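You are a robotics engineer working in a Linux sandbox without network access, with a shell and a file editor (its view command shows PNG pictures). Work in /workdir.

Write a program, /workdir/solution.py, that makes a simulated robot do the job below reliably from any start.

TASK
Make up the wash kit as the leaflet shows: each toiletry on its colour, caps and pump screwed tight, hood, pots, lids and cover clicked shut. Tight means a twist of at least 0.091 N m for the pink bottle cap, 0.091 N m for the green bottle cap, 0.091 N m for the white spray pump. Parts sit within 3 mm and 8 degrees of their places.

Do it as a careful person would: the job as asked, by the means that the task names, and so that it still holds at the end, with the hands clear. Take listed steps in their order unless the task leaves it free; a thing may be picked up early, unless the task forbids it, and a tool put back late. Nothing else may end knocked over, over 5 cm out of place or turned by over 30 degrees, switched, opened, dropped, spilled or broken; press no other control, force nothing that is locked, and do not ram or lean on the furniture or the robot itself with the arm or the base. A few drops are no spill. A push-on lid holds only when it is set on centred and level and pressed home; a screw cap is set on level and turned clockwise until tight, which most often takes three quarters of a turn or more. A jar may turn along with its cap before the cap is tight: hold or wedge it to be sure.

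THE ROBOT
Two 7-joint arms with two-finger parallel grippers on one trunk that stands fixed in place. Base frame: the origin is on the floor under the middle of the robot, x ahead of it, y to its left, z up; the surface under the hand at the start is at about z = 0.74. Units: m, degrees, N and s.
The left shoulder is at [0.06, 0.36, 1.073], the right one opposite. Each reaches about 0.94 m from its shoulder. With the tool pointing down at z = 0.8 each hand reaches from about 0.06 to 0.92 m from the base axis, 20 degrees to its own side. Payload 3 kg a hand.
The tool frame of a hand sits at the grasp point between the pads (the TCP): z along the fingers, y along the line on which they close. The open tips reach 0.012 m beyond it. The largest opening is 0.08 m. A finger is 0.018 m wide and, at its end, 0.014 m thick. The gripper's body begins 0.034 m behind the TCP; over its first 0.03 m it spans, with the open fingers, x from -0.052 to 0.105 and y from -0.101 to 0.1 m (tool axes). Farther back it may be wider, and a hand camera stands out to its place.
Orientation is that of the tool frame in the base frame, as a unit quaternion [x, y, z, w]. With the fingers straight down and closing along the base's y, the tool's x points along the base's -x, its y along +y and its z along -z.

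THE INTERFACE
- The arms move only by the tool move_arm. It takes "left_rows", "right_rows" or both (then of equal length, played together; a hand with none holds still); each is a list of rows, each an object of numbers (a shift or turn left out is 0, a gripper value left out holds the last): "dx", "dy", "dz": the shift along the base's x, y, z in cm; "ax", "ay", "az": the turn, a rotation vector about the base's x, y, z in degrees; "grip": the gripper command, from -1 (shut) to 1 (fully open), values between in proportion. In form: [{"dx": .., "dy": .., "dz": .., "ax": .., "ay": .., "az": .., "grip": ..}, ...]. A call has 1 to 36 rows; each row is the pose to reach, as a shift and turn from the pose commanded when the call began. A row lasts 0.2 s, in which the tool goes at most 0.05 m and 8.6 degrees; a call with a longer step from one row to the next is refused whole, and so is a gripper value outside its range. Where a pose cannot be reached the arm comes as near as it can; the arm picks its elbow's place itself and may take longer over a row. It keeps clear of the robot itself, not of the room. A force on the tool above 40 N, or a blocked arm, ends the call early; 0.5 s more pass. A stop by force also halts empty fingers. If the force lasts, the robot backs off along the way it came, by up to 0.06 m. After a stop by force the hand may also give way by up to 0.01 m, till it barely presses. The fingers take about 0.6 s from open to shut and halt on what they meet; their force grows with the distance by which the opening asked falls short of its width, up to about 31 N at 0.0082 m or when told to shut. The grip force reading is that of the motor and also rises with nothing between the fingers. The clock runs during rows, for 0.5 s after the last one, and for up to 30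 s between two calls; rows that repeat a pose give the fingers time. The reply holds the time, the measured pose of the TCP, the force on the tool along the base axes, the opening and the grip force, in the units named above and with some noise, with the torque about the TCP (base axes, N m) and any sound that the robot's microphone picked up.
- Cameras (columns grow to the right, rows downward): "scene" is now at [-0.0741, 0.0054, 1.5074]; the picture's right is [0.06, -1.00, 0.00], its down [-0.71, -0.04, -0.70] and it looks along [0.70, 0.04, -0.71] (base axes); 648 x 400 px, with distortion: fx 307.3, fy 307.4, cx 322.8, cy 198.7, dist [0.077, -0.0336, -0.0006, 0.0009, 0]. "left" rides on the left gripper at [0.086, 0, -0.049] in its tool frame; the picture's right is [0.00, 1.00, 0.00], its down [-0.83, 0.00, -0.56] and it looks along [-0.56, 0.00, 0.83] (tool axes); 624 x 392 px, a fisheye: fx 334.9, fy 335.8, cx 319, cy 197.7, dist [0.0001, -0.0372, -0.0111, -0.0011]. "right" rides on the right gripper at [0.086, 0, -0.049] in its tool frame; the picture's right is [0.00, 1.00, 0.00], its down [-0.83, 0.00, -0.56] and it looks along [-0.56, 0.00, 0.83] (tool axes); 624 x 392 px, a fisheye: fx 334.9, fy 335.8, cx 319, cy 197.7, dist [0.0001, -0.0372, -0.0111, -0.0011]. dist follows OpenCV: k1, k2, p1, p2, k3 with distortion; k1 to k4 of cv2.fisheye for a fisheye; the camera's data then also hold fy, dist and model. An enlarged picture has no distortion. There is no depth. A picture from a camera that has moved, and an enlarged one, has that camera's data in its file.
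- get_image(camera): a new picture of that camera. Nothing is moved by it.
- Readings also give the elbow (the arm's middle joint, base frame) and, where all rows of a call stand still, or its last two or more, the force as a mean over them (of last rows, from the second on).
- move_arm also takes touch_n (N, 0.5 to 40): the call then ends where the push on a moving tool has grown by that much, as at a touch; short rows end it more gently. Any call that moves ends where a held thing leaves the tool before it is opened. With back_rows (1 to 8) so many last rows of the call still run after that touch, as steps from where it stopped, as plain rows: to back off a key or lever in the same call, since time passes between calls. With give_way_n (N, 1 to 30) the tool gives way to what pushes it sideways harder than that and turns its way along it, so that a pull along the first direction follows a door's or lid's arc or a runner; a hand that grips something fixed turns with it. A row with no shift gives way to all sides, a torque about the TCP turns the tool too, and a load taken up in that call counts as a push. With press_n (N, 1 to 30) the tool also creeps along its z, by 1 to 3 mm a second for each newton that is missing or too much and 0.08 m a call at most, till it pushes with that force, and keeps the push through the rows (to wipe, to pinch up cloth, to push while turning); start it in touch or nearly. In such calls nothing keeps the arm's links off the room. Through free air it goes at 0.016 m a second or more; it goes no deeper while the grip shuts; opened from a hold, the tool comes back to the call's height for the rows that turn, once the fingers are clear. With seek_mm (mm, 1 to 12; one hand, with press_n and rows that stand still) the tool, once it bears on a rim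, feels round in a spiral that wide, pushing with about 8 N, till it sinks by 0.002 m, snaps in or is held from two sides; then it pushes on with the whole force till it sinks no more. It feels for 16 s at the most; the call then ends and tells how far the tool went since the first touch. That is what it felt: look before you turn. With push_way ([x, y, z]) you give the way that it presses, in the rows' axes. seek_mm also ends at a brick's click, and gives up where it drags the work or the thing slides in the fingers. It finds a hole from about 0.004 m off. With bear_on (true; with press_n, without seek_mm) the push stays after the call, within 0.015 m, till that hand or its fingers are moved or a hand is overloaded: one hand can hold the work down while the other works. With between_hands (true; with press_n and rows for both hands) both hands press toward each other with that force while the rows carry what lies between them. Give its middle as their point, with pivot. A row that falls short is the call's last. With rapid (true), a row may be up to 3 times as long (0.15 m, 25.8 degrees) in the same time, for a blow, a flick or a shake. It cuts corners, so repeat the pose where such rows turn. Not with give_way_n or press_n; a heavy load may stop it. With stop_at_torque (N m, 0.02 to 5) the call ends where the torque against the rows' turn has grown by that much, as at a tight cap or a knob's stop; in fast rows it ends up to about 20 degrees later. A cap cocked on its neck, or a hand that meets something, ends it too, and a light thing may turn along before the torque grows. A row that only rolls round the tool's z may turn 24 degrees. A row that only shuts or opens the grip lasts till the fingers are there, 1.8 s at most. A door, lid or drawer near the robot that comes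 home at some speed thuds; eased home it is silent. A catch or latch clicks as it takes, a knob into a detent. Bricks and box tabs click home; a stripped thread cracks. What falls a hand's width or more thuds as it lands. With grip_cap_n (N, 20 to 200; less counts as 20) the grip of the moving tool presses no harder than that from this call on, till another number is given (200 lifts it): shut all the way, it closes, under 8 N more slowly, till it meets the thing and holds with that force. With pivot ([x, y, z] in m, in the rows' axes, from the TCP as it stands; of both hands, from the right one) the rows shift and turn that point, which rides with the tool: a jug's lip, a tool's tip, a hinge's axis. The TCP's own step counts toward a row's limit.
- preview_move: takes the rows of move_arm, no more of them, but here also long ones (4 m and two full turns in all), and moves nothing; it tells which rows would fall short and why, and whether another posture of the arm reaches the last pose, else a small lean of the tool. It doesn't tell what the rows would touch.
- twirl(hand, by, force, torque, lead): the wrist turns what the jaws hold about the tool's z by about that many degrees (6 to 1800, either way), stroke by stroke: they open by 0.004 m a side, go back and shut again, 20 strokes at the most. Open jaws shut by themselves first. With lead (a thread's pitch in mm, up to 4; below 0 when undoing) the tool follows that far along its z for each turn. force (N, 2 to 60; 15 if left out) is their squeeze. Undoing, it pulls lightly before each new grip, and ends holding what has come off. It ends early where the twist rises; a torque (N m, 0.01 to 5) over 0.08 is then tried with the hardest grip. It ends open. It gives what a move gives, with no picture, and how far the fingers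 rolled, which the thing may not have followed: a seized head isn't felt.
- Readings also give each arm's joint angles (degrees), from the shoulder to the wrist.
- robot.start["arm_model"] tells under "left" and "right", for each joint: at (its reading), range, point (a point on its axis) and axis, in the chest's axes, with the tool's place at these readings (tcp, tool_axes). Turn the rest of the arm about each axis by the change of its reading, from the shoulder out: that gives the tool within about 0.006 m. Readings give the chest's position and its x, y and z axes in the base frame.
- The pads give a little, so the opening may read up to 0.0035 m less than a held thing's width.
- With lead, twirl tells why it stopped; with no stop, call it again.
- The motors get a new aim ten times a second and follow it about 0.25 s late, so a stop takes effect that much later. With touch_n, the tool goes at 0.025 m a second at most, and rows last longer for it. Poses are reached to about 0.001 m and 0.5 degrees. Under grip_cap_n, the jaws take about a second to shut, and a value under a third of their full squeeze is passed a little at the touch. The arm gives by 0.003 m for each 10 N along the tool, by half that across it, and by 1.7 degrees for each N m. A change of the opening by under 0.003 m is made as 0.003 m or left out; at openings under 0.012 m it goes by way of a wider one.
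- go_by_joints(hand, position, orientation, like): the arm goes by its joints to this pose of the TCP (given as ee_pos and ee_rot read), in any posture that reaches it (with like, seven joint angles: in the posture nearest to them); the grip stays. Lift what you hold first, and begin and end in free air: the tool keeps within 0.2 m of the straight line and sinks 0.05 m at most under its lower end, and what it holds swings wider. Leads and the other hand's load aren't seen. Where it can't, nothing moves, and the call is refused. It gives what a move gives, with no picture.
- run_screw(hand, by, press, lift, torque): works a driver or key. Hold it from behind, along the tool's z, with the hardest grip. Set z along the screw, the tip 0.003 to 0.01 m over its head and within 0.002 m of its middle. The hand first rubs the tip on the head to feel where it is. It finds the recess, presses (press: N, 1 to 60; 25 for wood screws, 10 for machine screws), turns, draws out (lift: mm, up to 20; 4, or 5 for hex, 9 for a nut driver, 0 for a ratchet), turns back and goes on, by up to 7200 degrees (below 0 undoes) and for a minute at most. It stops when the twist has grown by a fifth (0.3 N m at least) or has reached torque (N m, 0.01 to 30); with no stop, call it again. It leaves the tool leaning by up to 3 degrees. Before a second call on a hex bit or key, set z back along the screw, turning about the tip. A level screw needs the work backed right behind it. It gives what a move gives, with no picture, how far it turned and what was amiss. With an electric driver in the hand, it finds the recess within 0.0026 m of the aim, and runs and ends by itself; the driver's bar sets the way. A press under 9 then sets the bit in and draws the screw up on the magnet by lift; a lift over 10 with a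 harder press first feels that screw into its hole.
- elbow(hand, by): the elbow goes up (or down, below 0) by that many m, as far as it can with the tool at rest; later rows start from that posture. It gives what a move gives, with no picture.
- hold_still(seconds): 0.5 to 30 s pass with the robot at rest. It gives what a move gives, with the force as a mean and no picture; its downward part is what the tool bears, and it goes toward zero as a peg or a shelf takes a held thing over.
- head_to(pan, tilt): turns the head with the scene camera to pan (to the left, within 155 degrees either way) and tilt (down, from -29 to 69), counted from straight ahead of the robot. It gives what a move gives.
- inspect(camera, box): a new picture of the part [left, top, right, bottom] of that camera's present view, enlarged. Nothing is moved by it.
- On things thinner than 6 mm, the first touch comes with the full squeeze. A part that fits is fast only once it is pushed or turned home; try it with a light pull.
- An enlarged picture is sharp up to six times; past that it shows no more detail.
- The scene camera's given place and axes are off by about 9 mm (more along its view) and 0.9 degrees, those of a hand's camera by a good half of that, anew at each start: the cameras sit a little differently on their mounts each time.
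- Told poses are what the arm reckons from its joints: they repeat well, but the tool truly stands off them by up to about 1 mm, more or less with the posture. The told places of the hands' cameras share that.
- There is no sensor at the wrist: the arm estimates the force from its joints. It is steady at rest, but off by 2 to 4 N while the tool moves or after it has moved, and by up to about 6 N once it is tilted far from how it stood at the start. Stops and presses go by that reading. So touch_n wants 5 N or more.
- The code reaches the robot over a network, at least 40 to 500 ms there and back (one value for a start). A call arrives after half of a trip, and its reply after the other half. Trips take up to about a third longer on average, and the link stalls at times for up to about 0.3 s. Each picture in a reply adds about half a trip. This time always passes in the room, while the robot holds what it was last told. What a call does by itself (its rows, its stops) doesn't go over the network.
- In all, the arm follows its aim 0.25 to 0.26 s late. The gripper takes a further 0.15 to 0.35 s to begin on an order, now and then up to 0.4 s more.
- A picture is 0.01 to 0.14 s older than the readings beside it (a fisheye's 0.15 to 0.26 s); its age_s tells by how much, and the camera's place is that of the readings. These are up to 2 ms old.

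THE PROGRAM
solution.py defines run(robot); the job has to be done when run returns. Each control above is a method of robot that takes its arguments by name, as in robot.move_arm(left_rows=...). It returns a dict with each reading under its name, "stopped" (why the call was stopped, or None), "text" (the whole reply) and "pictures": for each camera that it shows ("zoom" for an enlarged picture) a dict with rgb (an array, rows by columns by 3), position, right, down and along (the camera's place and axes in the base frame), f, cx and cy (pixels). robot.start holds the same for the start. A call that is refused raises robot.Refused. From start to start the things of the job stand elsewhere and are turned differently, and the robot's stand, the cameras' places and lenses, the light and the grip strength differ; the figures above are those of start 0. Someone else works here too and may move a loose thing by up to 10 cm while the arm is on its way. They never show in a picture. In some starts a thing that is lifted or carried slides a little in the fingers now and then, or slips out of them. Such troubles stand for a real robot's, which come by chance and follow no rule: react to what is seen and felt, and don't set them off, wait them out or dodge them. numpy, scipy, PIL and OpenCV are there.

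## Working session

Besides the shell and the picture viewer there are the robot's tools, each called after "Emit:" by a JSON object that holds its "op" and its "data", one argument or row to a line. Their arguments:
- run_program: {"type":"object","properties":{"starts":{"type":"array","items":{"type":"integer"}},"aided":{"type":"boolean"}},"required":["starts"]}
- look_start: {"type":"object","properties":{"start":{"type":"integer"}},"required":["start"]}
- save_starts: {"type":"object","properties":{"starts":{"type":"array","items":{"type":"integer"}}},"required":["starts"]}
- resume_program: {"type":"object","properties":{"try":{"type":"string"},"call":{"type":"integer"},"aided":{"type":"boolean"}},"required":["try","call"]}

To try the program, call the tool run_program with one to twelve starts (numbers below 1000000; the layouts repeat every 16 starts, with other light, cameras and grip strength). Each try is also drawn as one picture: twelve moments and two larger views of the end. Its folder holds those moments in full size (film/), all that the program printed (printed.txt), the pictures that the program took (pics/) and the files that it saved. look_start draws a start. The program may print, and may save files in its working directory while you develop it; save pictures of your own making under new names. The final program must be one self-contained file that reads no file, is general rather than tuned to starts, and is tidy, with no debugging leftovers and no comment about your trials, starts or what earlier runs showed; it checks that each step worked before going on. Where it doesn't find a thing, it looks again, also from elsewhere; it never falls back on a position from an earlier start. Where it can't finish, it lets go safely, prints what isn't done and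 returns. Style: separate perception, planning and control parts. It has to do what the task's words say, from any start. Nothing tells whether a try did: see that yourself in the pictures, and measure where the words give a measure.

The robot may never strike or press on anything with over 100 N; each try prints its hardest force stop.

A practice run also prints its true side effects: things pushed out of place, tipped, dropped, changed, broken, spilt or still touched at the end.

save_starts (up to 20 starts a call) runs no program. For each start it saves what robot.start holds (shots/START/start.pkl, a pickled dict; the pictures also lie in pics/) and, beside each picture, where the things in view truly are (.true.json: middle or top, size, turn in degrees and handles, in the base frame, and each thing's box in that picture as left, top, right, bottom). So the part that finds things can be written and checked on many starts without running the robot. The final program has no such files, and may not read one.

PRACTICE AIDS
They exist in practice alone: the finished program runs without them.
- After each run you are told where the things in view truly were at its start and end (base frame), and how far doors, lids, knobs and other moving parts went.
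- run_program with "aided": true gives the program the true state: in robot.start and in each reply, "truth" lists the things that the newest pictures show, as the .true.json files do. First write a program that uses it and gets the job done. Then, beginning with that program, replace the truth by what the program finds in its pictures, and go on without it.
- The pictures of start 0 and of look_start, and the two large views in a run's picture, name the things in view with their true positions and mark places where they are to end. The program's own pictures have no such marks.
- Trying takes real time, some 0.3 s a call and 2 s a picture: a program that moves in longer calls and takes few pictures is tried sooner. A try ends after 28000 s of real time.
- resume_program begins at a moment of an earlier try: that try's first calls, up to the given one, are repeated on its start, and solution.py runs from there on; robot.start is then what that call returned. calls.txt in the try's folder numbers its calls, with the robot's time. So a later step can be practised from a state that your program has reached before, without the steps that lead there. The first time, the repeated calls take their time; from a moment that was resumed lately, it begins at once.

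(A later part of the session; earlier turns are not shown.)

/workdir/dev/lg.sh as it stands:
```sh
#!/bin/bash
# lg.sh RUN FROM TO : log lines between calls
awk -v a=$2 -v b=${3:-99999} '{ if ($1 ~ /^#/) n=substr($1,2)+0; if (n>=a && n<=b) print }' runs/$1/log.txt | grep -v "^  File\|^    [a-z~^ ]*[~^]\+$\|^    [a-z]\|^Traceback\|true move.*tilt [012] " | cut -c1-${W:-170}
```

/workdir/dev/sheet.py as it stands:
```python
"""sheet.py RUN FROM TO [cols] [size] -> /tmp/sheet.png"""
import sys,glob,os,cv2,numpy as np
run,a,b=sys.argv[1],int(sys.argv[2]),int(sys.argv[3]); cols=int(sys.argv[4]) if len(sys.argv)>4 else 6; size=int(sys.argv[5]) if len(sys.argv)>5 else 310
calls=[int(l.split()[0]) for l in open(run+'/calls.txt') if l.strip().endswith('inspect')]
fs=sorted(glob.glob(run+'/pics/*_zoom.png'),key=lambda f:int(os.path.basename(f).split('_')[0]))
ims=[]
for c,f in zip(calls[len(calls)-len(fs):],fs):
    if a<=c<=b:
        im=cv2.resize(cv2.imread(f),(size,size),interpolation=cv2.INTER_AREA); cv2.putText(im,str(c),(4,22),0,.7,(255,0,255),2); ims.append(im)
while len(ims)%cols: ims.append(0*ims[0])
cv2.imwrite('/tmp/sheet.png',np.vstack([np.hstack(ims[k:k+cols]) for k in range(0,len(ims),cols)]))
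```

```bash
cd /workdir; sed -n 284,572p src/4_control.py
```

```text
    def after_fall(self, views, name, level):
        """The ways in which views may show a part that has fallen. Its own seat has the benefit of the doubt."""
        def is_free(pose):
            return world.is_seat(name, pose) or not world.is_taken(name, pose)

        world, shape, options = self.world, SHAPES[name], []
        guesses, clutter = [raised(world.seat(name), FITTINGS[name].rest), world.poses[name]], world.cloud("cover", name)
        seated = fit_shape(views, shape, guesses[0], standing(shape, 2, 0.3 + FITTINGS[name].rest), 3, clutter)
        note("    seated", seated.support, seated.pose)
        likely = [replace(seated, support=seated.support + 0.08)] if seated.support > 0.78 and world.is_seat(name, seated.pose) else []
        for sighting in likely + detect_fallen(views, shape, level, clutter, guesses, world.poses["case"], is_free):
            pose, base = world.place_of(name, sighting.pose, level)
            options.append((sighting, {name: pose}, {name: base}))
        return options

    def adopt(self, options, least=0.6):
        """Notes the best of the ways in which a thing may show, if it is borne out, and gives its sighting."""
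        options = [option for option in options if option[0].support > least]
        for option in sorted(options, key=lambda option: -option[0].merit)[:4]:
            note("    option", option[0].support, option[0].merit, option[0].pose, tilt_of(option[0].pose), list(option[2].values())[:1])
        if options:
            sighting, poses, bases = max(options, key=lambda option: option[0].merit)
            note("  identified", name := next(iter(poses)), poses[name], sighting.support, bases.get(name), name=name, pose=poses[name] @ upright(z=SHAPES[name].height / 2))
            self.world.poses |= poses
            self.world.bases |= bases
            return sighting

    def identify(self, views, name, level, refuted=()):
        """Looks in views for a board, or for a part: first where such a part stands, then wherever it may have fallen."""
        board = next((board for board in BOARDS if name in (board, *BOARDS[board])), None)
        options = self.on_board(views, board, level, name) if board else []
        if name in FITTINGS and SHAPES[name] is not PUMP:
            options += self.on_table(views, name, level)
        if name in FITTINGS and name in self.world.poses and len(views) > 1:
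            options += self.after_fall(views, name, level)
        return self.adopt([option for option in options if all(distance(option[1][name], pose) > 12 for pose in refuted)])

    def examine(self, arm, name):
        """Looks closely from three sides how a part lies, and gives its sighting if it is there."""
        world, shape = self.world, SHAPES[name]
        views = [self.view_of(arm, [name], swing) for swing in (-55, 0, 55)]
        for view in views:
            note("  examine", name, view=view)
        options = self.after_fall(views, name, arm.table)
        if world.bases[name] in BOARDS or world.is_packed(name):
            kept = fit_shape(views, shape, world.standing(name, arm.table), standing(shape, 2), 3, world.cloud("cover", name))
            note("  kept", name, kept.support, kept.pose, tilt_of(kept.pose))
            if world.is_seat(name, kept.pose) if world.is_packed(name) else tilt_of(kept.pose) < 8:
                options.append((kept, {name: righted(kept.pose, shape.middle[2])}, {}))
        return self.adopt(options, SURE)

    def identify_case(self, view, level):
        sighting = detect_case(view, level, filled=[colour for colour, name in IN_CELLS.items() if self.world.is_packed(name)])
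        if sighting and sighting.support > 0.5:
            self.world.put("case", sighting.pose)
            return True

    def survey(self):
        """Finds all things, and calibrates each camera on the case and on a touch of the table."""
        wide, close = {}, {}
        for arm in self.crew.arms[::-1]:
            wide[arm], close[arm] = self.first_views(arm)
        views, level = sum(wide.values(), []), np.mean([arm.table for arm in self.crew.arms])
        self.world.scenery = leaflet_points(views, level)
        for name in [name for name in SEARCH_ORDER if not self.identify(views, name, level)]:
            self.search(name)
        for arm in self.crew.arms:
            self.touch_table(self.crew.use(arm))
            self.calibrate(arm, wide[arm] + close[arm], 0)

    def touch_table(self, arm):
        """Feels the table's height at a bare spot. If the fingers meet something else there, it looks what has been moved."""
        for _ in range(3):
            spots = free_spots(arm.reach, SOAP, upright(640, 100 * arm.reach.sign, arm.table), self.world.footprints().values())
            tools = (tool for spot in spots for tool in plan_push(arm.reach, self.crew.obstacles(arm), spot[:3, 3] + (0, 0, 5), 0))
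            tool = next(tools, None)
            if tool is None:
                return
            self.crew.travel(self.crew.use(arm), raised(tool, 115), 0)
            if not arm.feel(tool, speed=25, force=8) or arm.pose[2, 3] - tool[2, 3] < 3:
                arm.feel(raised(tool, -11), speed=8)
            level = apply(arm.pose, [(x, 0, TIP) for x in (-FINGER_HALF, FINGER_HALF)])[:, 2].min()
            note("touched", arm.side, level, arm.table, tool)
            if abs(level - arm.table) < 4:
                arm.table = level
                return
            self.look_over(arm, tool, tool)

    def search(self, name):
        """Looks for a thing round where it was last seen, then all over the table from several sides."""
        world, last = self.world, self.world.poses.get(name)
        spots = [] if last is None else [(*last[:2, 3], heading, 22) for heading in (0, 70, -70)]
        for sign in (1, -1) if last is None or last[1, 3] > 0 else (-1, 1):
            spots += [(x, y * sign, heading * sign, slant) for x, y, heading, slant in FURTHER_VIEWS + OVERVIEWS]
        views, refuted = [], []
        for x, y, heading, slant in spots:
            arm = self.crew.arm_for(y or 1)
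            views = [view for view in views[-2:] if view.camera is arm.camera] + [self.overview(arm, x, y, heading, slant)]
            note("  search", name, view=views[-1])
            poses, bases = dict(world.poses), dict(world.bases)
            if self.identify_case(views[-1], arm.table) if name == "case" else self.identify(views, name, arm.table, refuted):
                if last is None or name not in FITTINGS:
                    return
                refuted.append(world.poses[name])
                with suppress(NoViewpoint):
                    if self.examine(self.crew.arm_for(world.poses[name][1, 3]), name):
                        if world.bases[name] not in BOARDS:
                            world.poses = poses | {name: world.poses[name]}
                        return
                world.poses, world.bases = poses, bases
        raise Trouble(f"the {name} is nowhere to be seen")

    def look_over(self, arm, start, end):
        """Makes sure that nothing near a way has been moved, and finds whatever has."""
        world, view = self.world, self.overview(arm, *(start + end)[:2, 3] / 2, 0, 12, offset(start, end) / 2 + 110)
        hand, moved = arm.in_view(), []
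        note("  look over", view=view)
        for name in world.free_standing():
            shape, pose, clutter = SHAPES[name], world.poses[name], np.vstack([world.cloud("cover", name), hand])
            if showing([view], shape, pose, clutter, 0.9):
                note("    still", name, confirm([view], shape, pose, clutter).support)
                if confirm([view], shape, pose, clutter).support < 0.5:
                    note("  MOVED", name)
                    moved.append(name)
        for name in moved:
            self.search(name)

    def view_of(self, arm, names, swing=0.0, slant=CAMERA_SLANT):
        """A close view of things, in which the first is hidden least."""
        corners = [apply(self.world.poses[name], SHAPES[name].corners) for name in names]
        whole = np.vstack(corners)
        span = max(150, 1.1 * np.linalg.norm(np.ptp(whole, axis=0)))
        in_case = names[0] == "case" or self.world.is_packed(names[0])
        heading = swing + (yaw_of(self.world.poses["case"]) + 90 if in_case else arm.reach.bearing(whole.mean(axis=0)))
        screens = self.crew.obstacles(arm, "case", *self.world.stack(names[0]))
        self.crew.travel(arm, plan_look(arm.reach, self.crew.obstacles(arm), whole, heading, slant, span, screens, corners[0]))
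        return arm.look(surroundings(whole, 14))

    def sight(self, arm, view, name, shift=10.0, span=5.0):
        """Fits a thing near its known pose, and notes the pose if the picture bears it out."""
        shape, guess = SHAPES[name], self.world.standing(name, arm.table)
        hidden_by = [self.world.cloud("cover", *[name] * (name != "case"), *[arm.grasp.name] if arm.grasp else []), arm.in_view()]
        sighting = fit_shape([view], shape, guess, standing(shape, shift), span, np.vstack(hidden_by))
        if offset(sighting.pose, guess) > span / 2:
            sighting = fit_shape([view], shape, righted(sighting.pose, shape.middle[2]), standing(shape, shift), span, np.vstack(hidden_by))
        note("  saw", name, sighting.pose, sighting.support, "moved", (sighting.pose - guess)[:3, 3], wrap(yaw_of(sighting.pose) - yaw_of(guess)),
             view=view, sighting=sighting, name=name, pose=sighting.pose)
        if sighting.support > SURE:
            self.world.put(name, righted(sighting.pose, shape.middle[2]))
        return sighting

    def measure(self, arm, *names):
        """Finds the exact poses of things that stand together, from close by."""
        if self.world.has_fallen(names[0]):
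            self.check_fallen(arm, names[0])
            return self.view_of(arm, names)
        for swing in (0, 60, -60):
            view = self.view_of(arm, names, swing)
            lost = [name for name in names[::-1] if self.sight(arm, view, name).support <= SURE]
            if not lost:
                return view
        raise Missing(lost[0])

    def check_fallen(self, arm, name):
        """Finds how a part lies that has fallen, and where the case is if it may have been touched."""
        if self.world.gap_to_case(name) < 40:
            self.measure(arm, "case")
        if not self.examine(arm, name):
            raise Missing(name)

    def lie_of(self, arm, name):
        """How a lid lies that has been let go above its seat."""
        for swing in (0, 60, -60):
            view = self.view_of(arm, [name], swing, 15)
            clutter = np.vstack([self.world.cloud("cover", *self.world.stack(name)), arm.in_view()])
            sighting = Sighting(raised(self.world.seat(name), 5), 0)
            for span in (7, 3):
                sighting = fit_shape([view], SHAPES[name], sighting.pose, (5, 5, 5, 3, 3, 8), span, clutter)
            note("  lies", name, sighting.support, inverse(self.world.seat(name)) @ sighting.pose, tilt_of(sighting.pose), view=view, sighting=sighting)
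            if sighting.support > SURE:
                return sighting.pose
        raise Missing(name)

    def read_label(self, arm, name, view):
        """Finds which way a bottle faces, from more sides if need be."""
        for swing in (-100, 100, 180, None):
            pose = self.world.poses[name]
            yaw = label_yaw(view, pose, np.vstack([self.world.cloud(*self.world.stack(name)), arm.in_view()]))
            note("  label", name, yaw, name=name, pose=None if yaw is None else upright(*pose[:3, 3], yaw))
            if yaw is not None:
                return self.world.put(name, upright(*pose[:3, 3], yaw))
            if swing is not None:
                view = self.view_of(arm, [name], swing)

    def glance(self, arm, name, about=None):
        """Makes sure, from where the hand is, that a thing has not been moved."""
        if self.world.has_fallen(name):
            return
        points = apply(self.world.poses[name], SHAPES[name].corners) if about is None else rectangle(about[2], 45, 45, about)
        sighting = self.sight(arm, arm.look(surroundings(points, 10)), name, 0.7, 3)
        if sighting.edges and sighting.support < (0.3 if arm.grasp else SURE):
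            raise Missing(name)

    def watch_hold(self, arm):
        """Looks at what the hand holds: how it sits when it has just been taken, and later whether it has slid."""
        grasp, shape = arm.grasp, SHAPES[arm.grasp.name]
        view = arm.look(surroundings(apply(arm.pose @ grasp.taken, shape.corners), 10))
        tool = view.told @ inverse(arm.camera.told_mount)
        fingers, pads = apply(tool, finger_points(max(arm.width, 12))), upright(*apply(tool, (0, 0, TIP / 2)), heading_of(tool))
        if grasp.first_look is None:
            clutter = np.vstack([fingers, self.world.cloud(grasp.name, "cover")])
            sighting = fit_shape([view], shape, tool @ grasp.taken, GRIPPED, 3, clutter, pads)
            note("  in hand", grasp.name, sighting.support, apply(inverse(tool) @ sighting.pose, shape.middle) - apply(grasp.taken, shape.middle), turn_between(tool @ grasp.taken, sighting.pose), view=view, sighting=sighting)
            if sighting.support > SURE:
                grasp.taken = grasp.pose = inverse(tool) @ sighting.pose
                arm.centres.append(apply(grasp.taken, shape.middle)[1])
            grasp.first_look = inverse(tool) @ fit_shape([view], shape, tool @ grasp.taken, SLIDING, 2, fingers, pads).pose
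            note(arm=arm, held=grasp.name, first=True)
            return
        still, slid = (fit_shape([view], shape, tool @ grasp.first_look, sigma, span, fingers, pads) for sigma, span in ((STILL, 0.5), (SLIDING, 7)))
        shift = apply(slid.pose, shape.middle) - apply(tool @ grasp.first_look, shape.middle)
        note(arm=arm, held=grasp.name)
        note("  carried", grasp.name, still.support, slid.support, shift, turn_between(tool @ grasp.first_look, slid.pose), view=view, sighting=slid)
        if slid.support > max(0.45, still.support + 0.15) and np.linalg.norm(shift) > 1.5 and shape not in DIVIDERS:
            note("  SLID")
            grasp.pose = inverse(tool) @ slid.pose @ inverse(grasp.first_look) @ grasp.taken


STROKE, SCREW_TWIST, THREAD, TURN_PER_MM, ASKEW = 240, 0.2, 5.5, 130, 3.0
PUSHES = (8, 14, 19, 23, 27, 30)
NUDGES = ((0, 0), (0, 0), (1.2, 0), (-1.2, 0), (0, 1.2), (0, -1.2))


class Handler:
    """Takes, carries, fits and fastens things."""

    def __init__(self, crew, lookout):
        self.crew, self.lookout, self.world = crew, lookout, crew.world

    def transfers(self, arm, name, goal, holds, symmetry, along=(), most=1):
        obstacles = self.crew.obstacles(arm, *self.world.stack(name), *along)
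        return plan_transfers(arm.reach, obstacles, self.world.poses[name], goal, symmetry, holds, most)

    def agreed(self, arm, name, goal, holds, symmetry, along):
        """The best transfer that the arm itself agrees to, if there is one."""
        for _, way in self.transfers(arm, name, goal, holds, symmetry, along, 6):
            take, put = (pose @ upright(yaw=spin) @ way.grasp for pose, spin in zip((self.world.poses[name], goal), way.spins))
            if arm.can_reach(take, put):
                note("  plan", name, arm.side, _, "take", angles_of(take), "put", angles_of(put), "at", way.grasp[:3, 3], "drop", way.hold.drop)
                return way

    def unhindered(self, name, ends, plan):
        """What a plan comes to. Where there is none, it finds the fewest loose parts without which there would be."""
        way = plan([])
        if way:
            return way
        gaps = {part: min(offset(self.world.poses[part], end) for end in ends) for part in self.world.loose() if part != name}
        parts = sorted((part for part in gaps if gaps[part] < 260), key=gaps.get)
        if not plan(parts):
            raise Blocked(name)
        for part in parts[::-1]:
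            if plan([other for other in parts if other != part]):
                parts.remove(part)
        raise Blocked(name, parts, [footprint(SHAPES[name], end) + HAND_ROOM for end in ends])

    def choose(self, arm, name, goal, holds, symmetry, along=()):
        return self.unhindered(name, (self.world.poses[name], goal), lambda parts: self.agreed(arm, name, goal, holds, symmetry, [*along, *parts]))

    def take(self, arm, name, way, mark=None):
        """Comes down on a thing and closes the fingers on it. mark: what shows where it is, if not itself."""
        def source():
            return self.world.poses[name] @ upright(yaw=way.spins[0])

        self.crew.travel(arm, raised(source() @ arm.centred(way.grasp), 25), way.hold.width + way.hold.play)
        self.lookout.glance(arm, mark or name)
        arm.move(raised(source() @ arm.centred(way.grasp), 12), speed=100)
        self.close_on(arm, name, way, source())

    def close_on(self, arm, name, way, source):
        """Feels the last of the way to a thing, closes the fingers, and notes how it sits in them."""
        hold, grasp = way.hold, arm.centred(way.grasp)
        tool = source @ grasp
        deepest = raised(tool, -hold.grope)
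        if arm.feel(deepest, speed=25, force=8) and arm.feel(deepest, force=8) and distance(arm.pose, tool) > 2.5:
            note("  met", (arm.pose - tool)[:3, 3], arm=arm)
            raise Trouble(f"the fingers met something beside the {name}")
        error = apply(inverse(tool), arm.pose[:3, 3])
        arm.grip(hold.width - hold.squeeze)
```

```bash
cd /workdir; cat src/5_job.py
```

```text
# ======================================================================================
# The job
# ======================================================================================

class Job:
    def __init__(self, robot):
        self.world = World()
        self.crew = Crew(robot, self.world)
        self.lookout = Lookout(self.crew)
        self.handler = Handler(self.crew, self.lookout)
        self.rack_home, self.fastened, self.done, self.amiss, self.shifting = None, set(), [], {}, set()

    def persist(self, action, *arguments, attempts=8):
        """Does something; after trouble it frees the hand, finds what has gone astray, and tries again."""
        last = None
        for _ in range(attempts):
            try:
                if last:
                    self.recover(last)
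                return action(*arguments)
            except Trouble as trouble:
                note("TROUBLE", trouble, arm=self.crew.busy)
                last = trouble
        raise last

    def recover(self, trouble):
        world, arm, name = self.world, self.crew.busy, getattr(trouble, "name", None)
        if arm.grasp and isinstance(trouble, Missing) and name == arm.grasp.name:
            fallen = raised(arm.pose @ arm.grasp.pose, arm.table - (arm.pose @ arm.grasp.pose)[2, 3])
            self.handler.let_go(arm)
            if world.is_packed(name):
                return
            world.poses[name] = fallen
        elif arm.grasp:
            self.handler.put_back(arm)
        if isinstance(trouble, Missing):
            self.lookout.search("case" if name in self.done else name)
        elif isinstance(trouble, Blocked):
            self.make_way(name, trouble.parts, trouble.room)

    def make_way(self, name, parts, room):
        """Moves the parts that hinder the taking of one, or else that one itself. The cover is the last to be moved."""
        world, awkward = self.world, "cover" in parts or not parts
        low = world.has_fallen(name) or name in world.loose() and SHAPES[name].height < 30
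        if awkward and name in set(world.loose()) - self.shifting:
            return self.clear_away(name, [])
        if parts and not (awkward and world.has_fallen(name)):
            try:
                for part in parts:
                    self.clear_away(part, room)
                return
            except Trouble:
                if self.crew.busy.grasp or not low:
                    raise
        if low and not self.handler.lift_out(name):
            if world.is_askew_on_seat(name):
                self.handler.press_home(self.crew.busy, name, world.poses[name], PUSHES[:1])
            else:
                self.handler.draw_clear(name)

    def clear_away(self, name, keep_free):
        """Sets a part aside, unless that is what has led here."""
        if name not in self.shifting:
            self.shifting.add(name)
            try:
                self.persist(self.set_aside, name, keep_free, attempts=4)
            finally:
                self.shifting.remove(name)

    def set_aside(self, name, keep_free):
        """Moves a loose part to a free spot in easy reach."""
        world, shape = self.world, SHAPES[name]
        self.stand_up(name)
        self.lookout.look_over(self.crew.arm_for(world.poses[name][1, 3]), world.poses[name], world.poses[name])
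        arm = self.crew.arm_for(world.poses[name][1, 3])
        self.lookout.measure(arm, name)
        spots = free_spots(arm.reach, shape, world.standing(name, arm.table), [*world.footprints(name).values(), *keep_free])
        spots = [spot for spot in spots if offset(spot, world.poses[name]) > 20]
        if not spots:
            raise Trouble(f"there is no free spot for the {name}")
        goal = next((spot for spot in spots if self.handler.transfers(arm, name, spot, table_holds(shape), shape.symmetry)), spots[0])
        way = self.handler.choose(arm, name, goal, table_holds(shape), shape.symmetry)
        note("set aside", name, world.poses[name], goal)
        self.handler.take(arm, name, way)
        goal = goal @ upright(yaw=way.spins[1])
        self.handler.carry(arm, goal, 0)
        self.handler.lower(arm, goal, 0)
        self.handler.let_go(arm)
        world.poses[name], world.bases[name] = goal, None

    def stand_up(self, name):
        """Sets a part that has fallen over on its foot again."""
        for _ in range(6):
            if self.world.has_fallen(name):
                self.lookout.check_fallen(self.crew.arm_for(self.world.poses[name][1, 3]), name)
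            if not self.world.is_lying(name):
                return
            self.handler.hand_over(name) if SHAPES[name] in DIVIDERS else self.handler.turn_over(name)
        raise Trouble(f"the {name} does not stay upright")

    def arrange(self):
        """Brings the case, and the long divider on its rack, within easy reach."""
        world, left = self.world, self.crew.left
        self.rack_home = world.poses["rack"]
        drawn = rack_goal(left.reach, self.rack_home, Obstacles(world.scenery, left.table))
        prints = world.footprints("case")
        loose = {name: prints[name] for name in world.loose() if name != "cover"}
        fixed = [prints["cover"], prints["stand"], prints["rack"]]
        goal = case_goal([arm.reach for arm in self.crew.arms], world.poses["case"], fixed, loose.values(), footprint(RACK, drawn))
        sweeps = [footprint(CASE, world.poses["case"], goal), footprint(RACK, self.rack_home, drawn)]
        note("arrange: case", world.poses["case"], "->", goal, "rack pull", offset(drawn, self.rack_home))
        for name, print_ in loose.items():
            if min(floor_gap(print_, sweep) for sweep in sweeps) < 8:
                self.clear_away(name, sweeps)
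        if goal is not world.poses["case"]:
            self.persist(self.move_case, goal)
        self.persist(self.move_rack, drawn)

    def move_case(self, goal):
        arm = self.crew.use(self.crew.left)
        self.lookout.measure(arm, "case")
        self.handler.drag(arm, "case", goal, WALL_HOLDS)
        self.world.put("case", goal)

    def move_rack(self, goal):
        """Draws the rack along by the divider that is nearest."""
        world = self.world
        if offset(goal, world.poses["rack"]) > 1:
            arm = self.crew.use(self.crew.left)
            nearest = min(world.riders("rack"), key=lambda name: apply(inverse(goal), world.poses[name][:3, 3])[1])
            self.lookout.measure(arm, nearest)
            end = goal @ inverse(world.poses["rack"]) @ world.poses[nearest]
            self.handler.drag(arm, nearest, end, RACK_HOLDS, world.riders("rack"))
            world.put("rack", goal)

    def pick_arm(self, name):
        """The arm that takes a part to its seat most easily."""
        def effort(arm):
            ways = self.handler.transfers(arm, name, self.world.aim(name), HOLDS[SHAPES[name]], SHAPES[name].symmetry)
            return ways[0][0] + (arm is not self.crew.busy) if ways else 1000 - arm.reach.sign * self.world.poses[name][1, 3]

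        return self.crew.use(min(self.crew.arms, key=effort))

    def mount(self, name):
        """Finds a part and what marks its seat, takes it there and fastens it."""
        world, handler, fitting, shape = self.world, self.handler, FITTINGS[name], SHAPES[name]
        mark = fitting.mark or fitting.base
        self.lookout.look_over(self.pick_arm(name), world.poses[name], world.seat(name))
        arm = self.pick_arm(name)
        self.lookout.measure(arm, mark)
        view = self.lookout.measure(arm, name)
        if world.is_lying(name):
            raise Trouble(f"the {name} has fallen over")
        if "bottle" in name:
            self.lookout.read_label(arm, name, view)
        way = handler.choose(arm, name, world.aim(name), HOLDS[shape], shape.symmetry)
        handler.take(arm, name, way)
        handler.carry(arm, world.aim(name) @ upright(yaw=way.spins[1]), fitting.entry)
        self.lookout.glance(arm, mark, world.seat(name)[:3, 3] if mark == "case" else None)
        goal = world.aim(name) @ upright(yaw=way.spins[1])
        try:
            tool = handler.lower(arm, goal, fitting.entry, fitting.rest, way.hold.drop)
        except Trouble as trouble:
            if not way.hold.drop or not isinstance(trouble, Missing) and not fitting.fastening:
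                raise
        world.poses[name], world.bases[name] = world.seat(name), fitting.base
        if fitting.fastening == "screw":
            handler.screw(arm, goal)
        elif fitting.fastening and not way.hold.drop:
            handler.push(arm, tool, PUSHES if fitting.fastening == "click" else PUSHES[:1])
        handler.let_go(arm)
        if arm.clicked or fitting.fastening not in ("click", "press"):
            self.fastened.add(name)

    def screw_down(self, name):
        """Screws tight a part that has been let go on its bottle."""
        world, arm, fitting = self.world, self.crew.use(self.crew.right), FITTINGS[name]
        self.lookout.measure(arm, fitting.base)
        sighting = self.lookout.examine(arm, name)
        if not (sighting and world.is_packed(name)):
            raise Missing(name)
        above = np.clip(sighting.pose[2, 3] - world.seat(name)[2, 3], 0, THREAD)
        world.poses[name] = raised(world.seat(name), above)
        self.handler.take(arm, name, self.handler.choose(arm, name, world.seat(name), HOLDS[SHAPES[name]], 0), fitting.base)
        world.poses[name] = world.seat(name)
        self.handler.screw(arm, world.seat(name), (THREAD - above) * TURN_PER_MM)
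        self.handler.let_go(arm)

    def press_down(self, name):
        """Presses home a part that has been let go on its seat."""
        arm, fitting = self.crew.busy, FITTINGS[name]
        clicks = fitting.fastening in ("click", "press")
        self.lookout.measure(arm, fitting.mark or name)
        lying = self.lookout.lie_of(arm, name) if fitting.mark else self.world.seat(name)
        clicked = self.handler.press_home(arm, name, lying, PUSHES if clicks else PUSHES[:1])
        self.amiss[name] = clicks and not clicked

    def true_up(self, name):
        """Looks whether a part is on its place, and moves it there with its stack if it is not."""
        world, arm, handle = self.world, self.crew.busy, FITTINGS[name].handle
        foot = world.foot(name)
        for tries_left in range(3)[::-1]:
            view = self.lookout.measure(arm, name, "case")
            if "bottle" in foot and handle:
                self.lookout.read_label(arm, foot, view)
            pose, symmetry = world.poses[foot], SHAPES[foot].symmetry
            wanted = world.seat(foot) @ (ROOM_FOR_SOAP_LID if name == "purple pot" else np.eye(4))
            askew = wrap(yaw_of(pose) - yaw_of(wanted), symmetry) if symmetry else 0.0
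            note("  CHECK", name, (inverse(wanted) @ pose)[:2, 3], askew)
            self.amiss[foot] = name != "purple pot" and (offset(pose, wanted) > 3 or abs(askew) > 8)
            if not (handle and tries_left) or offset(pose, wanted) < (0.8 if name == "purple pot" else 1.3) and abs(askew) < 3.5:
                break
            self.handler.shift(arm, handle, (wanted - pose)[:2, 3], -askew)

    def check_slots(self, name):
        """Makes sure that both ends of a divider are down in their slots."""
        self.lookout.measure(self.crew.busy, "case")
        if not self.lookout.examine(self.crew.busy, name):
            raise Missing(name)
        if not self.world.is_packed(name):
            raise Trouble(f"the {name} is not in its slots")

    def pack(self, name):
        """Puts a part in its place. The rack goes back while there is still a divider to draw it by."""
        if self.world.riders("rack") == [name] and offset(self.world.poses["rack"], self.rack_home) > 10:
            self.move_rack(self.rack_home)
        self.stand_up(name)
        if not self.world.is_packed(name):
            self.mount(name)
        if SHAPES[name] in DIVIDERS:
            self.check_slots(name)
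        else:
            if FITTINGS[name].rest and name not in self.fastened:
                self.screw_down(name) if FITTINGS[name].fastening == "screw" else self.press_down(name)
                self.fastened.add(name)
            self.true_up(name)
        self.done.append(name)

    def pack_all(self, names):
        """Packs the parts of a step of the leaflet. One that cannot be had yet is tried again after the others."""
        waiting = []
        for name in names:
            try:
                self.persist(self.pack, name)
            except Trouble:
                if self.crew.busy.grasp or name == names[-1] and not waiting:
                    raise
                waiting.append(name)
        for name in waiting:
            self.persist(self.pack, name)

    def review(self):
        """Looks over the tall parts, which the cover has to pass."""
        for name in ("pink cap", "green cap", "hood", "tube"):
            self.persist(self.true_up, name)

    def steps(self):
        packing = [(self.pack_all, names) for names in LEAFLET]
        return [(self.lookout.survey,), (self.arrange,), *packing[:-1], (self.review,), packing[-1]]

    def withdraw(self):
        """Frees the hand that worked last, and takes it clear."""
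        arm = self.crew.busy
        if arm.grasp:
            self.handler.put_back(arm)
        arm.move(raised(arm.aim, 60), speed=100)
        self.crew.park(arm)


def run(robot):
    job = Job(robot)
    for steps in (job.steps(), [(job.withdraw,)]):
        try:
            for step, *arguments in steps:
                step(*arguments)
        except Exception as trouble:
            print(f"Stopped: {trouble}.")
    left = [name for name in FITTINGS if name not in job.done or job.amiss.get(name)]
    print(f"Not done: {', '.join(left)}." if left else "The wash kit is made up.")
```

```bash
cd /workdir; dev/lg.sh 057_start120 655 722 | cut -c1-260
```

```text
#656   saw pump (696.5 -83.7 753.0 y-104.3) 0.99 moved [0.0 -0.7 -0.0] -0.00 ERR [-0.5 0.3] 
#658   saw hood (603.4 -331.1 739.6 y-90.0) 0.80 moved [0.8 -0.3 -0.0] -0.00
#659   plan hood right 0.20 take [15.0 -0.0 0.0] put [16.3 -0.0 0.0] at [0.0 0.0 20.0] drop 0.00
#661   saw hood (603.3 -331.3 739.7 y-90.0) 0.87 moved [-0.1 -0.2 0.1] 0.00
#664   took hood error [-0.4 -0.2 0.5] 26.70 j[  4  21 -15] m[468  32  21   0] | w23.2 f[-1.1 0.0 -0.1] 
#665   in hand hood 0.88 [-0.3 0.1 -0.3] [0.1 -0.2 0.0]
#667   carried hood 0.11 0.53 [0.0 0.1 9.4] [0.2 -0.6 0.0]
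#667   SLID
#668   saw pump (697.0 -83.2 753.2 y-104.3) 0.75 moved [0.5 0.5 0.1] -0.00 ERR [-0.0 0.8] 
      #673 heard: snap
#674   over [1.2 0.5 1.5] [0.3 -0.5 0.0]
#675   lowered [1.7 0.9 22.9] [0.3 -0.6 -0.1] | w22.0 f[-0.3 -1.2 2.5] touch
#676   urged [1.2 0.8 22.8] | w22.0 f[-0.4 -0.1 9.1] 
#683   over [0.7 0.5 1.7] [0.2 -0.3 0.0]
#684   lowered [0.5 0.2 23.0] [0.2 -0.3 0.0] | w22.0 f[1.2 0.0 1.1] touch
#685   urged [-0.2 -0.4 23.1] | w22.0 f[-0.2 0.8 8.6] 
#687   over [0.3 -0.2 2.0] [0.2 0.2 0.0]
#688   lowered [0.6 0.1 23.1] [0.2 0.1 0.0] | w22.0 f[-1.0 0.0 1.3] touch
#689   urged [0.1 -0.1 22.8] | w22.0 f[0.2 -0.2 9.2] 
#696   over [1.4 0.9 1.8] [-0.1 -0.2 0.0]
#697   lowered [0.5 -0.1 23.0] [0.1 0.2 0.0] | w22.0 f[0.0 -1.6 1.1] touch
#698   urged [-0.1 -0.1 22.8] | w22.0 f[-0.2 -1.4 8.4] 
#700   over [-0.1 -0.2 1.9] [0.1 0.2 0.0]
#701   lowered [0.5 0.3 23.2] [0.1 0.2 0.0] | w22.0 f[0.0 -0.6 0.4] touch
#702   urged [-0.2 -0.2 22.8] | w22.0 f[-0.3 -0.6 9.2] 
#704   over [0.1 0.3 1.9] [0.2 0.1 0.0]
#705   lowered [0.6 0.4 23.0] [0.3 -0.2 0.0] | w22.0 f[0.1 0.5 1.3] touch
#706   urged [0.2 0.3 22.7] | w22.0 f[-0.2 1.1 9.5] 
#707 TROUBLE the hood does not go in | w22.0 f[-0.3 0.4 -1.2] 
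      true move blue spray bottle [695.0 -85.0 785.0] -> [657.0 -139.0 779.0] tilt 6 yaw -103.0
      true move white spray pump [695.0 -85.0 801.0] -> [656.0 -141.0 794.0] tilt 6 yaw 94.0
      stopped #708 stopped in row 15 (right hand): the force on the tool passed its limit at 48 N (the readings are from after the stop); the commanded pose is now the m
#708 TROUBLE the right hand was stopped: stopped in row 15 (right hand): the force on the tool passed its limit at 48 N (the readings are from after the stop); the comman
      true move blue spray bottle [657.0 -139.0 779.0] -> [653.0 -149.0 780.0] tilt 14 yaw -108.0
      true move white spray pump [656.0 -141.0 794.0] -> [649.0 -150.0 795.0] tilt 14 yaw 89.0
      stopped #709 stopped in row 7 (right hand): the force on the tool passed its limit at 46 N (the readings are from after the stop); the commanded pose is now the me
#709 TROUBLE the right hand was stopped: stopped in row 7 (right hand): the force on the tool passed its limit at 46 N (the readings are from after the stop); the command
      stopped #710 stopped in row 5 (right hand): the force on the tool passed its limit at 52 N (the readings are from after the stop); the commanded pose is now the me
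#710 TROUBLE the right hand was stopped: stopped in row 5 (right hand): the force on the tool passed its limit at 52 N (the readings are from after the stop); the command
      #711 heard: pop
      stopped #711 stopped in row 5 (right hand): the force on the tool passed its limit at 47 N (the readings are from after the stop); the commanded pose is now the me
#711 TROUBLE the right hand was stopped: stopped in row 5 (right hand): the force on the tool passed its limit at 47 N (the readings are from after the stop); the command
      true move blue spray bottle [650.0 -152.0 781.0] -> [652.0 -144.0 781.0] tilt 22 yaw -107.0
      true move white spray pump [645.0 -154.0 795.0] -> [647.0 -146.0 795.0] tilt 22 yaw 89.0
      stopped #712 stopped in row 5 (right hand): the force on the tool passed its limit at 55 N (the readings are from after the stop); the commanded pose is now the me
#712 TROUBLE the right hand was stopped: stopped in row 5 (right hand): the force on the tool passed its limit at 55 N (the readings are from after the stop); the command
      true move blue spray bottle [652.0 -144.0 781.0] -> [667.0 -140.0 781.0] tilt 21 yaw -107.0
      true move white spray pump [647.0 -146.0 795.0] -> [662.0 -141.0 795.0] tilt 21 yaw 89.0
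      stopped #713 stopped in row 5 (right hand): the force on the tool passed its limit at 54 N (the readings are from after the stop); the commanded pose is now the me
#713 TROUBLE the right hand was stopped: stopped in row 5 (right hand): the force on the tool passed its limit at 54 N (the readings are from after the stop); the command
      #714 heard: snap
      stopped #714 stopped in row 5 (right hand): the force on the tool passed its limit at 55 N (the readings are from after the stop); the commanded pose is now the me
#714 TROUBLE the right hand was stopped: stopped in row 5 (right hand): the force on the tool passed its limit at 55 N (the readings are from after the stop); the command
<run_path>.Trouble: the right hand was stopped: stopped in row 5 (right hand): the force on the tool passed its limit at 55 N (the readings are from after the stop); the 

LOST ['hood']
      true move blue spray bottle [664.0 -139.0 781.0] -> [701.0 -183.0 760.0] tilt 90 yaw -102.0
      true move white spray pump [657.0 -141.0 795.0] -> [686.0 -180.0 760.0] tilt 90 yaw 78.0
      #715 heard: pop
== step 6 done; resume ck07 at call 722; t 1373 cpu 12
```

```bash
cd /workdir; sed -n 664,680p runs/057_start120/calls.txt | cut -c1-200; ls runs/057_start120/pics | awk -F_ '$1>=655 && $1<=725' | tr '\n' ' '; python3 dev/sheet.py runs/057_start120 660 725 4 420
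```

```text
664 1278.0 s move_arm
665 1278.1 s inspect
666 1284.1 s move_arm
667 1284.2 s inspect
668 1284.4 s inspect
669 1286.3 s move_arm
670 1287.5 s move_arm
671 1288.7 s move_arm
672 1289.9 s move_arm
673 1291.1 s move_arm
674 1292.3 s move_arm
675 1293.6 s move_arm
676 1295.4 s move_arm
677 1297.0 s move_arm
678 1298.4 s move_arm
679 1299.5 s move_arm
680 1300.7 s move_arm
655_zoom.json 655_zoom.png 656_zoom.json 656_zoom.png 695_zoom.json 695_zoom.png 698_zoom.json 698_zoom.png 706_zoom.json 706_zoom.png 708_zoom.json 708_zoom.png 710_zoom.json 710_zoom.png 712_zoom.json 712_zoom.png 715_zoom.json 715_zoom.png 719_zoom.json 719_zoom.png 722_zoom.json 722_zoom.png 723_zoom.json 723_zoom.png 
```

```bash
cd /workdir; cat src/1_parts.py
```

```text
# ======================================================================================
# The kit: each shape stands on its own z = 0, turned as in the case (x along the rows)
# ======================================================================================

NOMINAL_TABLE = 740.0
FLOOR, RIM, LEDGE = 4.0, 24.0, 13.4
DOT_RADIUS = 14.95
CELLS = {"pink": (-54, 27), "green": (0, 27), "blue": (54, 27),
         "orange": (-54, -27), "yellow": (0, -27), "black": (54, -27)}
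SQUARE = 5


def ring(z, a, b=None, power=2, centre=(0, 0)):
    """A level outline: an ellipse, or with a higher power a rounded square."""
    angle = np.linspace(0, 2 * np.pi, 48, endpoint=False)
    c, s = np.cos(angle), np.sin(angle)
    size = (abs(c) ** power + abs(s) ** power) ** (-1 / power)
    return np.c_[centre[0] + a * size * c, centre[1] + (b or a) * size * s, np.full(48, z)]


def rectangle(z, a, b, centre=(0, 0)):
    return np.array([(centre[0] + i * a, centre[1] + j * b, z) for i, j in ((1, 1), (-1, 1), (-1, -1), (1, -1))], float)


def lathe(*profile, power=2):
    """A convex piece from (z, half width[, half depth]) steps."""
    return np.array([ring(*step, power=power) for step in profile])


def block(z0, z1, a, b, centre=(0, 0)):
    return np.array([rectangle(z0, a, b, centre), rectangle(z1, a, b, centre)])


def bevelled(z0, z1, a, b, bevel):
    return np.array([rectangle(z, a - less, b - less) for z, less in ((z0, bevel), (z0 + bevel, 0), (z1 - bevel, 0), (z1, bevel))])


def frame_bars(z0, z1, a, b, thickness):
    h = thickness / 2
    return ([block(z0, z1, a, h, (0, s * (b - h))) for s in (1, -1)]
            + [block(z0, z1, h, b, (s * (a - h), 0)) for s in (1, -1)])


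def resample(loop, step):
    """Points at even steps round a closed line."""
    closed = np.vstack([loop, loop[:1]])
    run = np.r_[0, np.cumsum(np.linalg.norm(np.diff(closed, axis=0), axis=1))]
    at = np.linspace(0, run[-1], max(4, int(np.ceil(run[-1] / step))), endpoint=False)
    return np.stack([np.interp(at, run, closed[:, k]) for k in range(3)], axis=1)


def surface(pieces, step):
    """Points on the sides and tops of convex pieces."""
    loops = []
    for piece in pieces:
        rings = list(piece) + [0 * piece[-1] + piece[-1].mean(axis=0)]
        for low, high in zip(rings, rings[1:]):
            count = int(np.ceil(np.linalg.norm(high - low, axis=1).min() / step)) or 1
            loops += [low + (high - low) * k / count for k in range(count)]
    return np.vstack([resample(loop, step) for loop in loops])


class Shape:
    """pieces: convex pieces that show in the colour; frames: pieces of which a dark border shows;
    rims: (loop, what is inside it), seen from where it runs anticlockwise; others: pieces that only take up room;
    period: the turn after which its outline is the same (0: round); faced: it has a front all the same."""

    def __init__(self, colour, period, pieces, rims=(), others=(), frames=(), step=3.5, faced=False):
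        self.colour, self.period = colour, period
        self.pieces, self.rims, self.frames, self.others = list(pieces), list(rims), list(frames), list(others)
        self.symmetry = 360 if faced else period
        self.points = surface(self.pieces + self.others, step)
        corners = np.vstack([p.reshape(-1, 3) for p in self.pieces] + [loop for loop, _ in self.rims])
        self.corners = np.vstack([corners] + [p.reshape(-1, 3) for p in self.frames])
        self.middle = (corners.min(axis=0) + corners.max(axis=0)) / 2
        self.radius = np.linalg.norm(corners - self.middle, axis=1).max()
        self.height = self.points[:, 2].max()
        self.box = np.c_[self.points.min(axis=0), self.points.max(axis=0)].reshape(1, 6)


def hollow_foot(radius, power=2):
    return ring(0, radius, power=power)[::-1], "hollow"


def bottle_shape(colour):
    return Shape(colour, 0, [lathe((0, 20), (56.5, 20), (62.5, 10)), lathe((62.5, 10), (73.9, 10), (74.7, 9.2))],
                 [(ring(74.7, 6.9), "hollow")], faced=True)


def pot_shape(colour):
    return Shape(colour, 0, [lathe((0, 21.4), (20.3, 21.6)), lathe((20.3, 18.2), (25.4, 18.2), (26.2, 17.2))],
                 [(ring(26.2, 15.3), "hollow"), hollow_foot(18.4)])


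def cap_shape(colour, radius, height, bevel, bore):
    return Shape(colour, 0, [lathe((0, radius), (height - bevel, radius), (height, radius - bevel))], [hollow_foot(bore)])


def divider_shape(half_length):
    return Shape("navy", 180, [bevelled(0, 19.1, half_length, 1.6, 0.8)])


CASE = Shape("grey", 360, [],
             [(ring(FLOOR, DOT_RADIUS, centre=cell), colour) for colour, cell in CELLS.items()]
             + [(rectangle(RIM - 0.2, 79.1, 52.05), "hollow")],
             frame_bars(0, RIM, 82, 55, 3) + frame_bars(11, LEDGE, 85.7, 58.6, 3.6))
DIVIDERS = LONG_DIVIDER, SHORT_DIVIDER = divider_shape(78.5), divider_shape(51.5)
NOTCHES = {LONG_DIVIDER: ((-27, 0, 14.8), (27, 0, 14.8)), SHORT_DIVIDER: ((0, 0, 4.3),)}
NOZZLE = Shape("white", 0, [lathe((8.0, 10), (9.7, 10)), lathe((9.7, 4.6), (16.1, 2.9))],
               [(ring(16.2, 1.2), "hollow")], [lathe((0, 6.9), (8, 6.9))], step=2.5)
PUMP = Shape("white", 0, [lathe((53.5, 13.6), (68.4, 13.7)), lathe((68.4, 9), (73.7, 9)), lathe((73.7, 6.5), (86.2, 6.5))],
             others=[lathe((0, 2), (53.5, 2))])
HOLDER = Shape("yellow", 90, [lathe((0, 22.8), (8.3, 23), power=SQUARE),
                              lathe((8.3, 20.3), (14.8, 20.3), (15.5, 19.5), power=SQUARE)],
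               [(ring(15.4, 17.4, power=SQUARE), "hollow")])
SOAP = Shape("soap", 90, [lathe((0, 13.4), (3, 16.4), (18.1, 16.4), (21.1, 13.4), power=SQUARE)])
SOAP_LID = Shape("yellow", 90, [lathe((0, 23.1), (19.3, 23.2), (20.9, 21.6), power=SQUARE)], [hollow_foot(20.4, SQUARE)])
TUBE_CAP = Shape("white", 0, [lathe((0, 16.5), (15, 14.5), (17, 13), (37, 13))], step=2)
TUBE = Shape("black", 180, [lathe((37.3, 12.7, 11.2), (52, 14.2, 9.4)), lathe((52, 14.2, 9.4), (68, 16.2, 5.1)),
                            lathe((68, 16.2, 5.1), (82.7, 19, 0.6))],
             others=[*TUBE_CAP.pieces, block(83, 89, 19, 1)], faced=True)
COVER = Shape("navy", 180, [bevelled(96.7, 114.2, 29.4, 7, 1.4)], others=[block(0, 98.3, 85.8, 58.9)],
              frames=[block(0, 7.9, 85.8, 58.9)], step=6)
RACK = Shape("wood", 360, [block(0, 8, 96, 58)], others=[block(8, 14.5, 4, 6.5, (x, y)) for x in (-40, 40) for y in (-40, 0, 40)], step=5)
STAND = Shape("wood", 360, [block(0, 8, 96, 26)], others=[lathe((8, 10), (65, 10)) + (67, 0, 0)], step=5)
LEAFLET_SLOPE = np.array([130.0, 0.0, 268.0])

SHAPES = {
    "long divider": LONG_DIVIDER, "first short divider": SHORT_DIVIDER, "second short divider": SHORT_DIVIDER,
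    "pink bottle": bottle_shape("pink"), "green bottle": bottle_shape("green"), "blue bottle": bottle_shape("blue"),
    "first nozzle": NOZZLE, "second nozzle": NOZZLE, "pump": PUMP,
    "pink cap": cap_shape("pink", 13.7, 22.9, 1, 10.5), "green cap": cap_shape("green", 13.7, 22.9, 1, 10.5),
    "hood": cap_shape("blue", 11.8, 22.7, 0.8, 9.3),
    "orange pot": pot_shape("orange"), "soap holder": HOLDER, "tube": TUBE,
    "soap": SOAP, "purple pot": pot_shape("purple"),
    "soap lid": SOAP_LID, "pot lid": cap_shape("purple", 21.7, 12.3, 1.7, 18.4), "cover": COVER,
    "case": CASE, "rack": RACK, "stand": STAND,
}
IN_CELLS = {"pink": "pink bottle", "green": "green bottle", "blue": "blue bottle",
            "orange": "orange pot", "yellow": "soap holder", "black": "tube"}
BOARDS = {  # where the parts that come on a board sit on it
    "rack": {"long divider": upright(0, 40, 8), "first short divider": upright(0, 0, 8), "second short divider": upright(0, -40, 8)},
    "stand": {"first nozzle": upright(-69.3, 0, 8), "second nozzle": upright(-11.2, 0, 8), "pump": upright(67, 0, 12)},
}


@dataclass
class Fitting:
    """How a part goes onto its base. entry: how far above its seat it has to be in line; rest: how far above
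    it it lies before it is fastened; handle: the part by which it can be lifted afterwards, with all under it;
    mark: the part that shows the seat better than the base does."""
    base: str
    seat: np.ndarray
    entry: float
    fastening: str = None
    rest: float = 0.0
    handle: str = None
    mark: str = None


def in_slots(x, yaw):
    return Fitting("case", upright(x, 0, FLOOR, yaw), RIM - FLOOR, rest=4)


def in_cell(colour, handle=None):
    return Fitting("case", upright(*CELLS[colour], FLOOR), RIM - FLOOR, handle=handle)


FITTINGS = {
    "long divider": in_slots(0, 0), "first short divider": in_slots(-27, 90), "second short divider": in_slots(27, 90),
    "pink bottle": in_cell("pink"), "green bottle": in_cell("green"), "blue bottle": in_cell("blue"),
    "first nozzle": Fitting("pink bottle", upright(z=66.7), 8, "push", 1),
    "second nozzle": Fitting("green bottle", upright(z=66.7), 8, "push", 1),
    "pump": Fitting("blue bottle", upright(z=9.5), 66, "screw", 5, "pump"),
    "pink cap": Fitting("pink bottle", upright(z=63), 20, "screw", 5.5, "pink cap", "first nozzle"),
    "green cap": Fitting("green bottle", upright(z=63), 20, "screw", 5.5, "green cap", "second nozzle"),
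    "hood": Fitting("pump", upright(z=68.4), 18, "click", 1, "hood"),
    "soap holder": in_cell("yellow"), "orange pot": in_cell("orange"), "tube": in_cell("black", "tube"),
    "soap": Fitting("soap holder", upright(z=2), 14, mark="case"),
    "purple pot": Fitting("orange pot", upright(z=20.3), 6, "press", 1, "purple pot"),
    "soap lid": Fitting("soap holder", upright(z=8.3), 15, "press", 7, mark="case"),
    "pot lid": Fitting("purple pot", upright(z=20.3), 6, "press", 1, "purple pot"),
    "cover": Fitting("case", upright(z=LEDGE), 92, "click", 1.3),
}


LEAFLET = (("long divider",), ("first short divider", "second short divider"), ("pink bottle", "green bottle", "blue bottle"),
           ("first nozzle", "second nozzle", "pump"), ("pink cap", "green cap", "hood"), ("soap holder", "orange pot", "tube"),
           ("soap", "purple pot"), ("soap lid", "pot lid"), ("cover",))


@dataclass
class Fall:
    """How a part may lie after a fall. tilts: about its x, the one on its side first; waists: (height, width) at
    which the fingers can take it then; steady: the tilt from which it drops back onto its foot; drop: how far it may;
    narrowest: the least width to which it may be pinched."""
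    tilts: tuple
    waists: tuple = ()
    steady: float = 0.0
    drop: float = 4.0
    narrowest: float = 6.0


FALLS = {
    **{shape: Fall((90,)) for shape in DIVIDERS},
    **{SHAPES[f"{colour} bottle"]: Fall((90,), ((46, 40),), 10) for colour in ("pink", "green", "blue")},
    **{SHAPES[f"{colour} cap"]: Fall((90, 180), ((12, 27.4),), 24) for colour in ("pink", "green")},
    **{SHAPES[f"{colour} pot"]: Fall((90, 180), ((12, 43),), 24, narrowest=42) for colour in ("orange", "purple")},
    SHAPES["hood"]: Fall((90, 180), ((12, 23.6),), 22),
    SHAPES["pot lid"]: Fall((90, 180), ((8, 43.4), (3, 43.4)), 30),
    NOZZLE: Fall((64, 139), ((8.9, 20),), 16),
    PUMP: Fall((90, 112), ((61, 27.4),), drop=20),
    HOLDER: Fall((90, 180), ((6, 46), (2, 46)), 30),
    SOAP: Fall((90,), ((11, 32.8),), 28),
    SOAP_LID: Fall((90, 180), ((11, 46.3),), 30),
    TUBE: Fall((98,), ((54, 28.8), (28, 26)), 6),
    COVER: Fall(()),
}


def uncovered(shape):
    """A shape with all that shows of it when it does not stand in anything."""
    return Shape("white", 0, shape.pieces + shape.others, shape.rims) if shape.colour == "white" else shape


def resting(shape, rotation):
    """The pose in which a shape, so turned, lies on z = 0 with its middle over the origin."""
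    return make_pose(-np.r_[(rotation @ shape.middle)[:2], (shape.points @ rotation[2]).min()], rotation)
```

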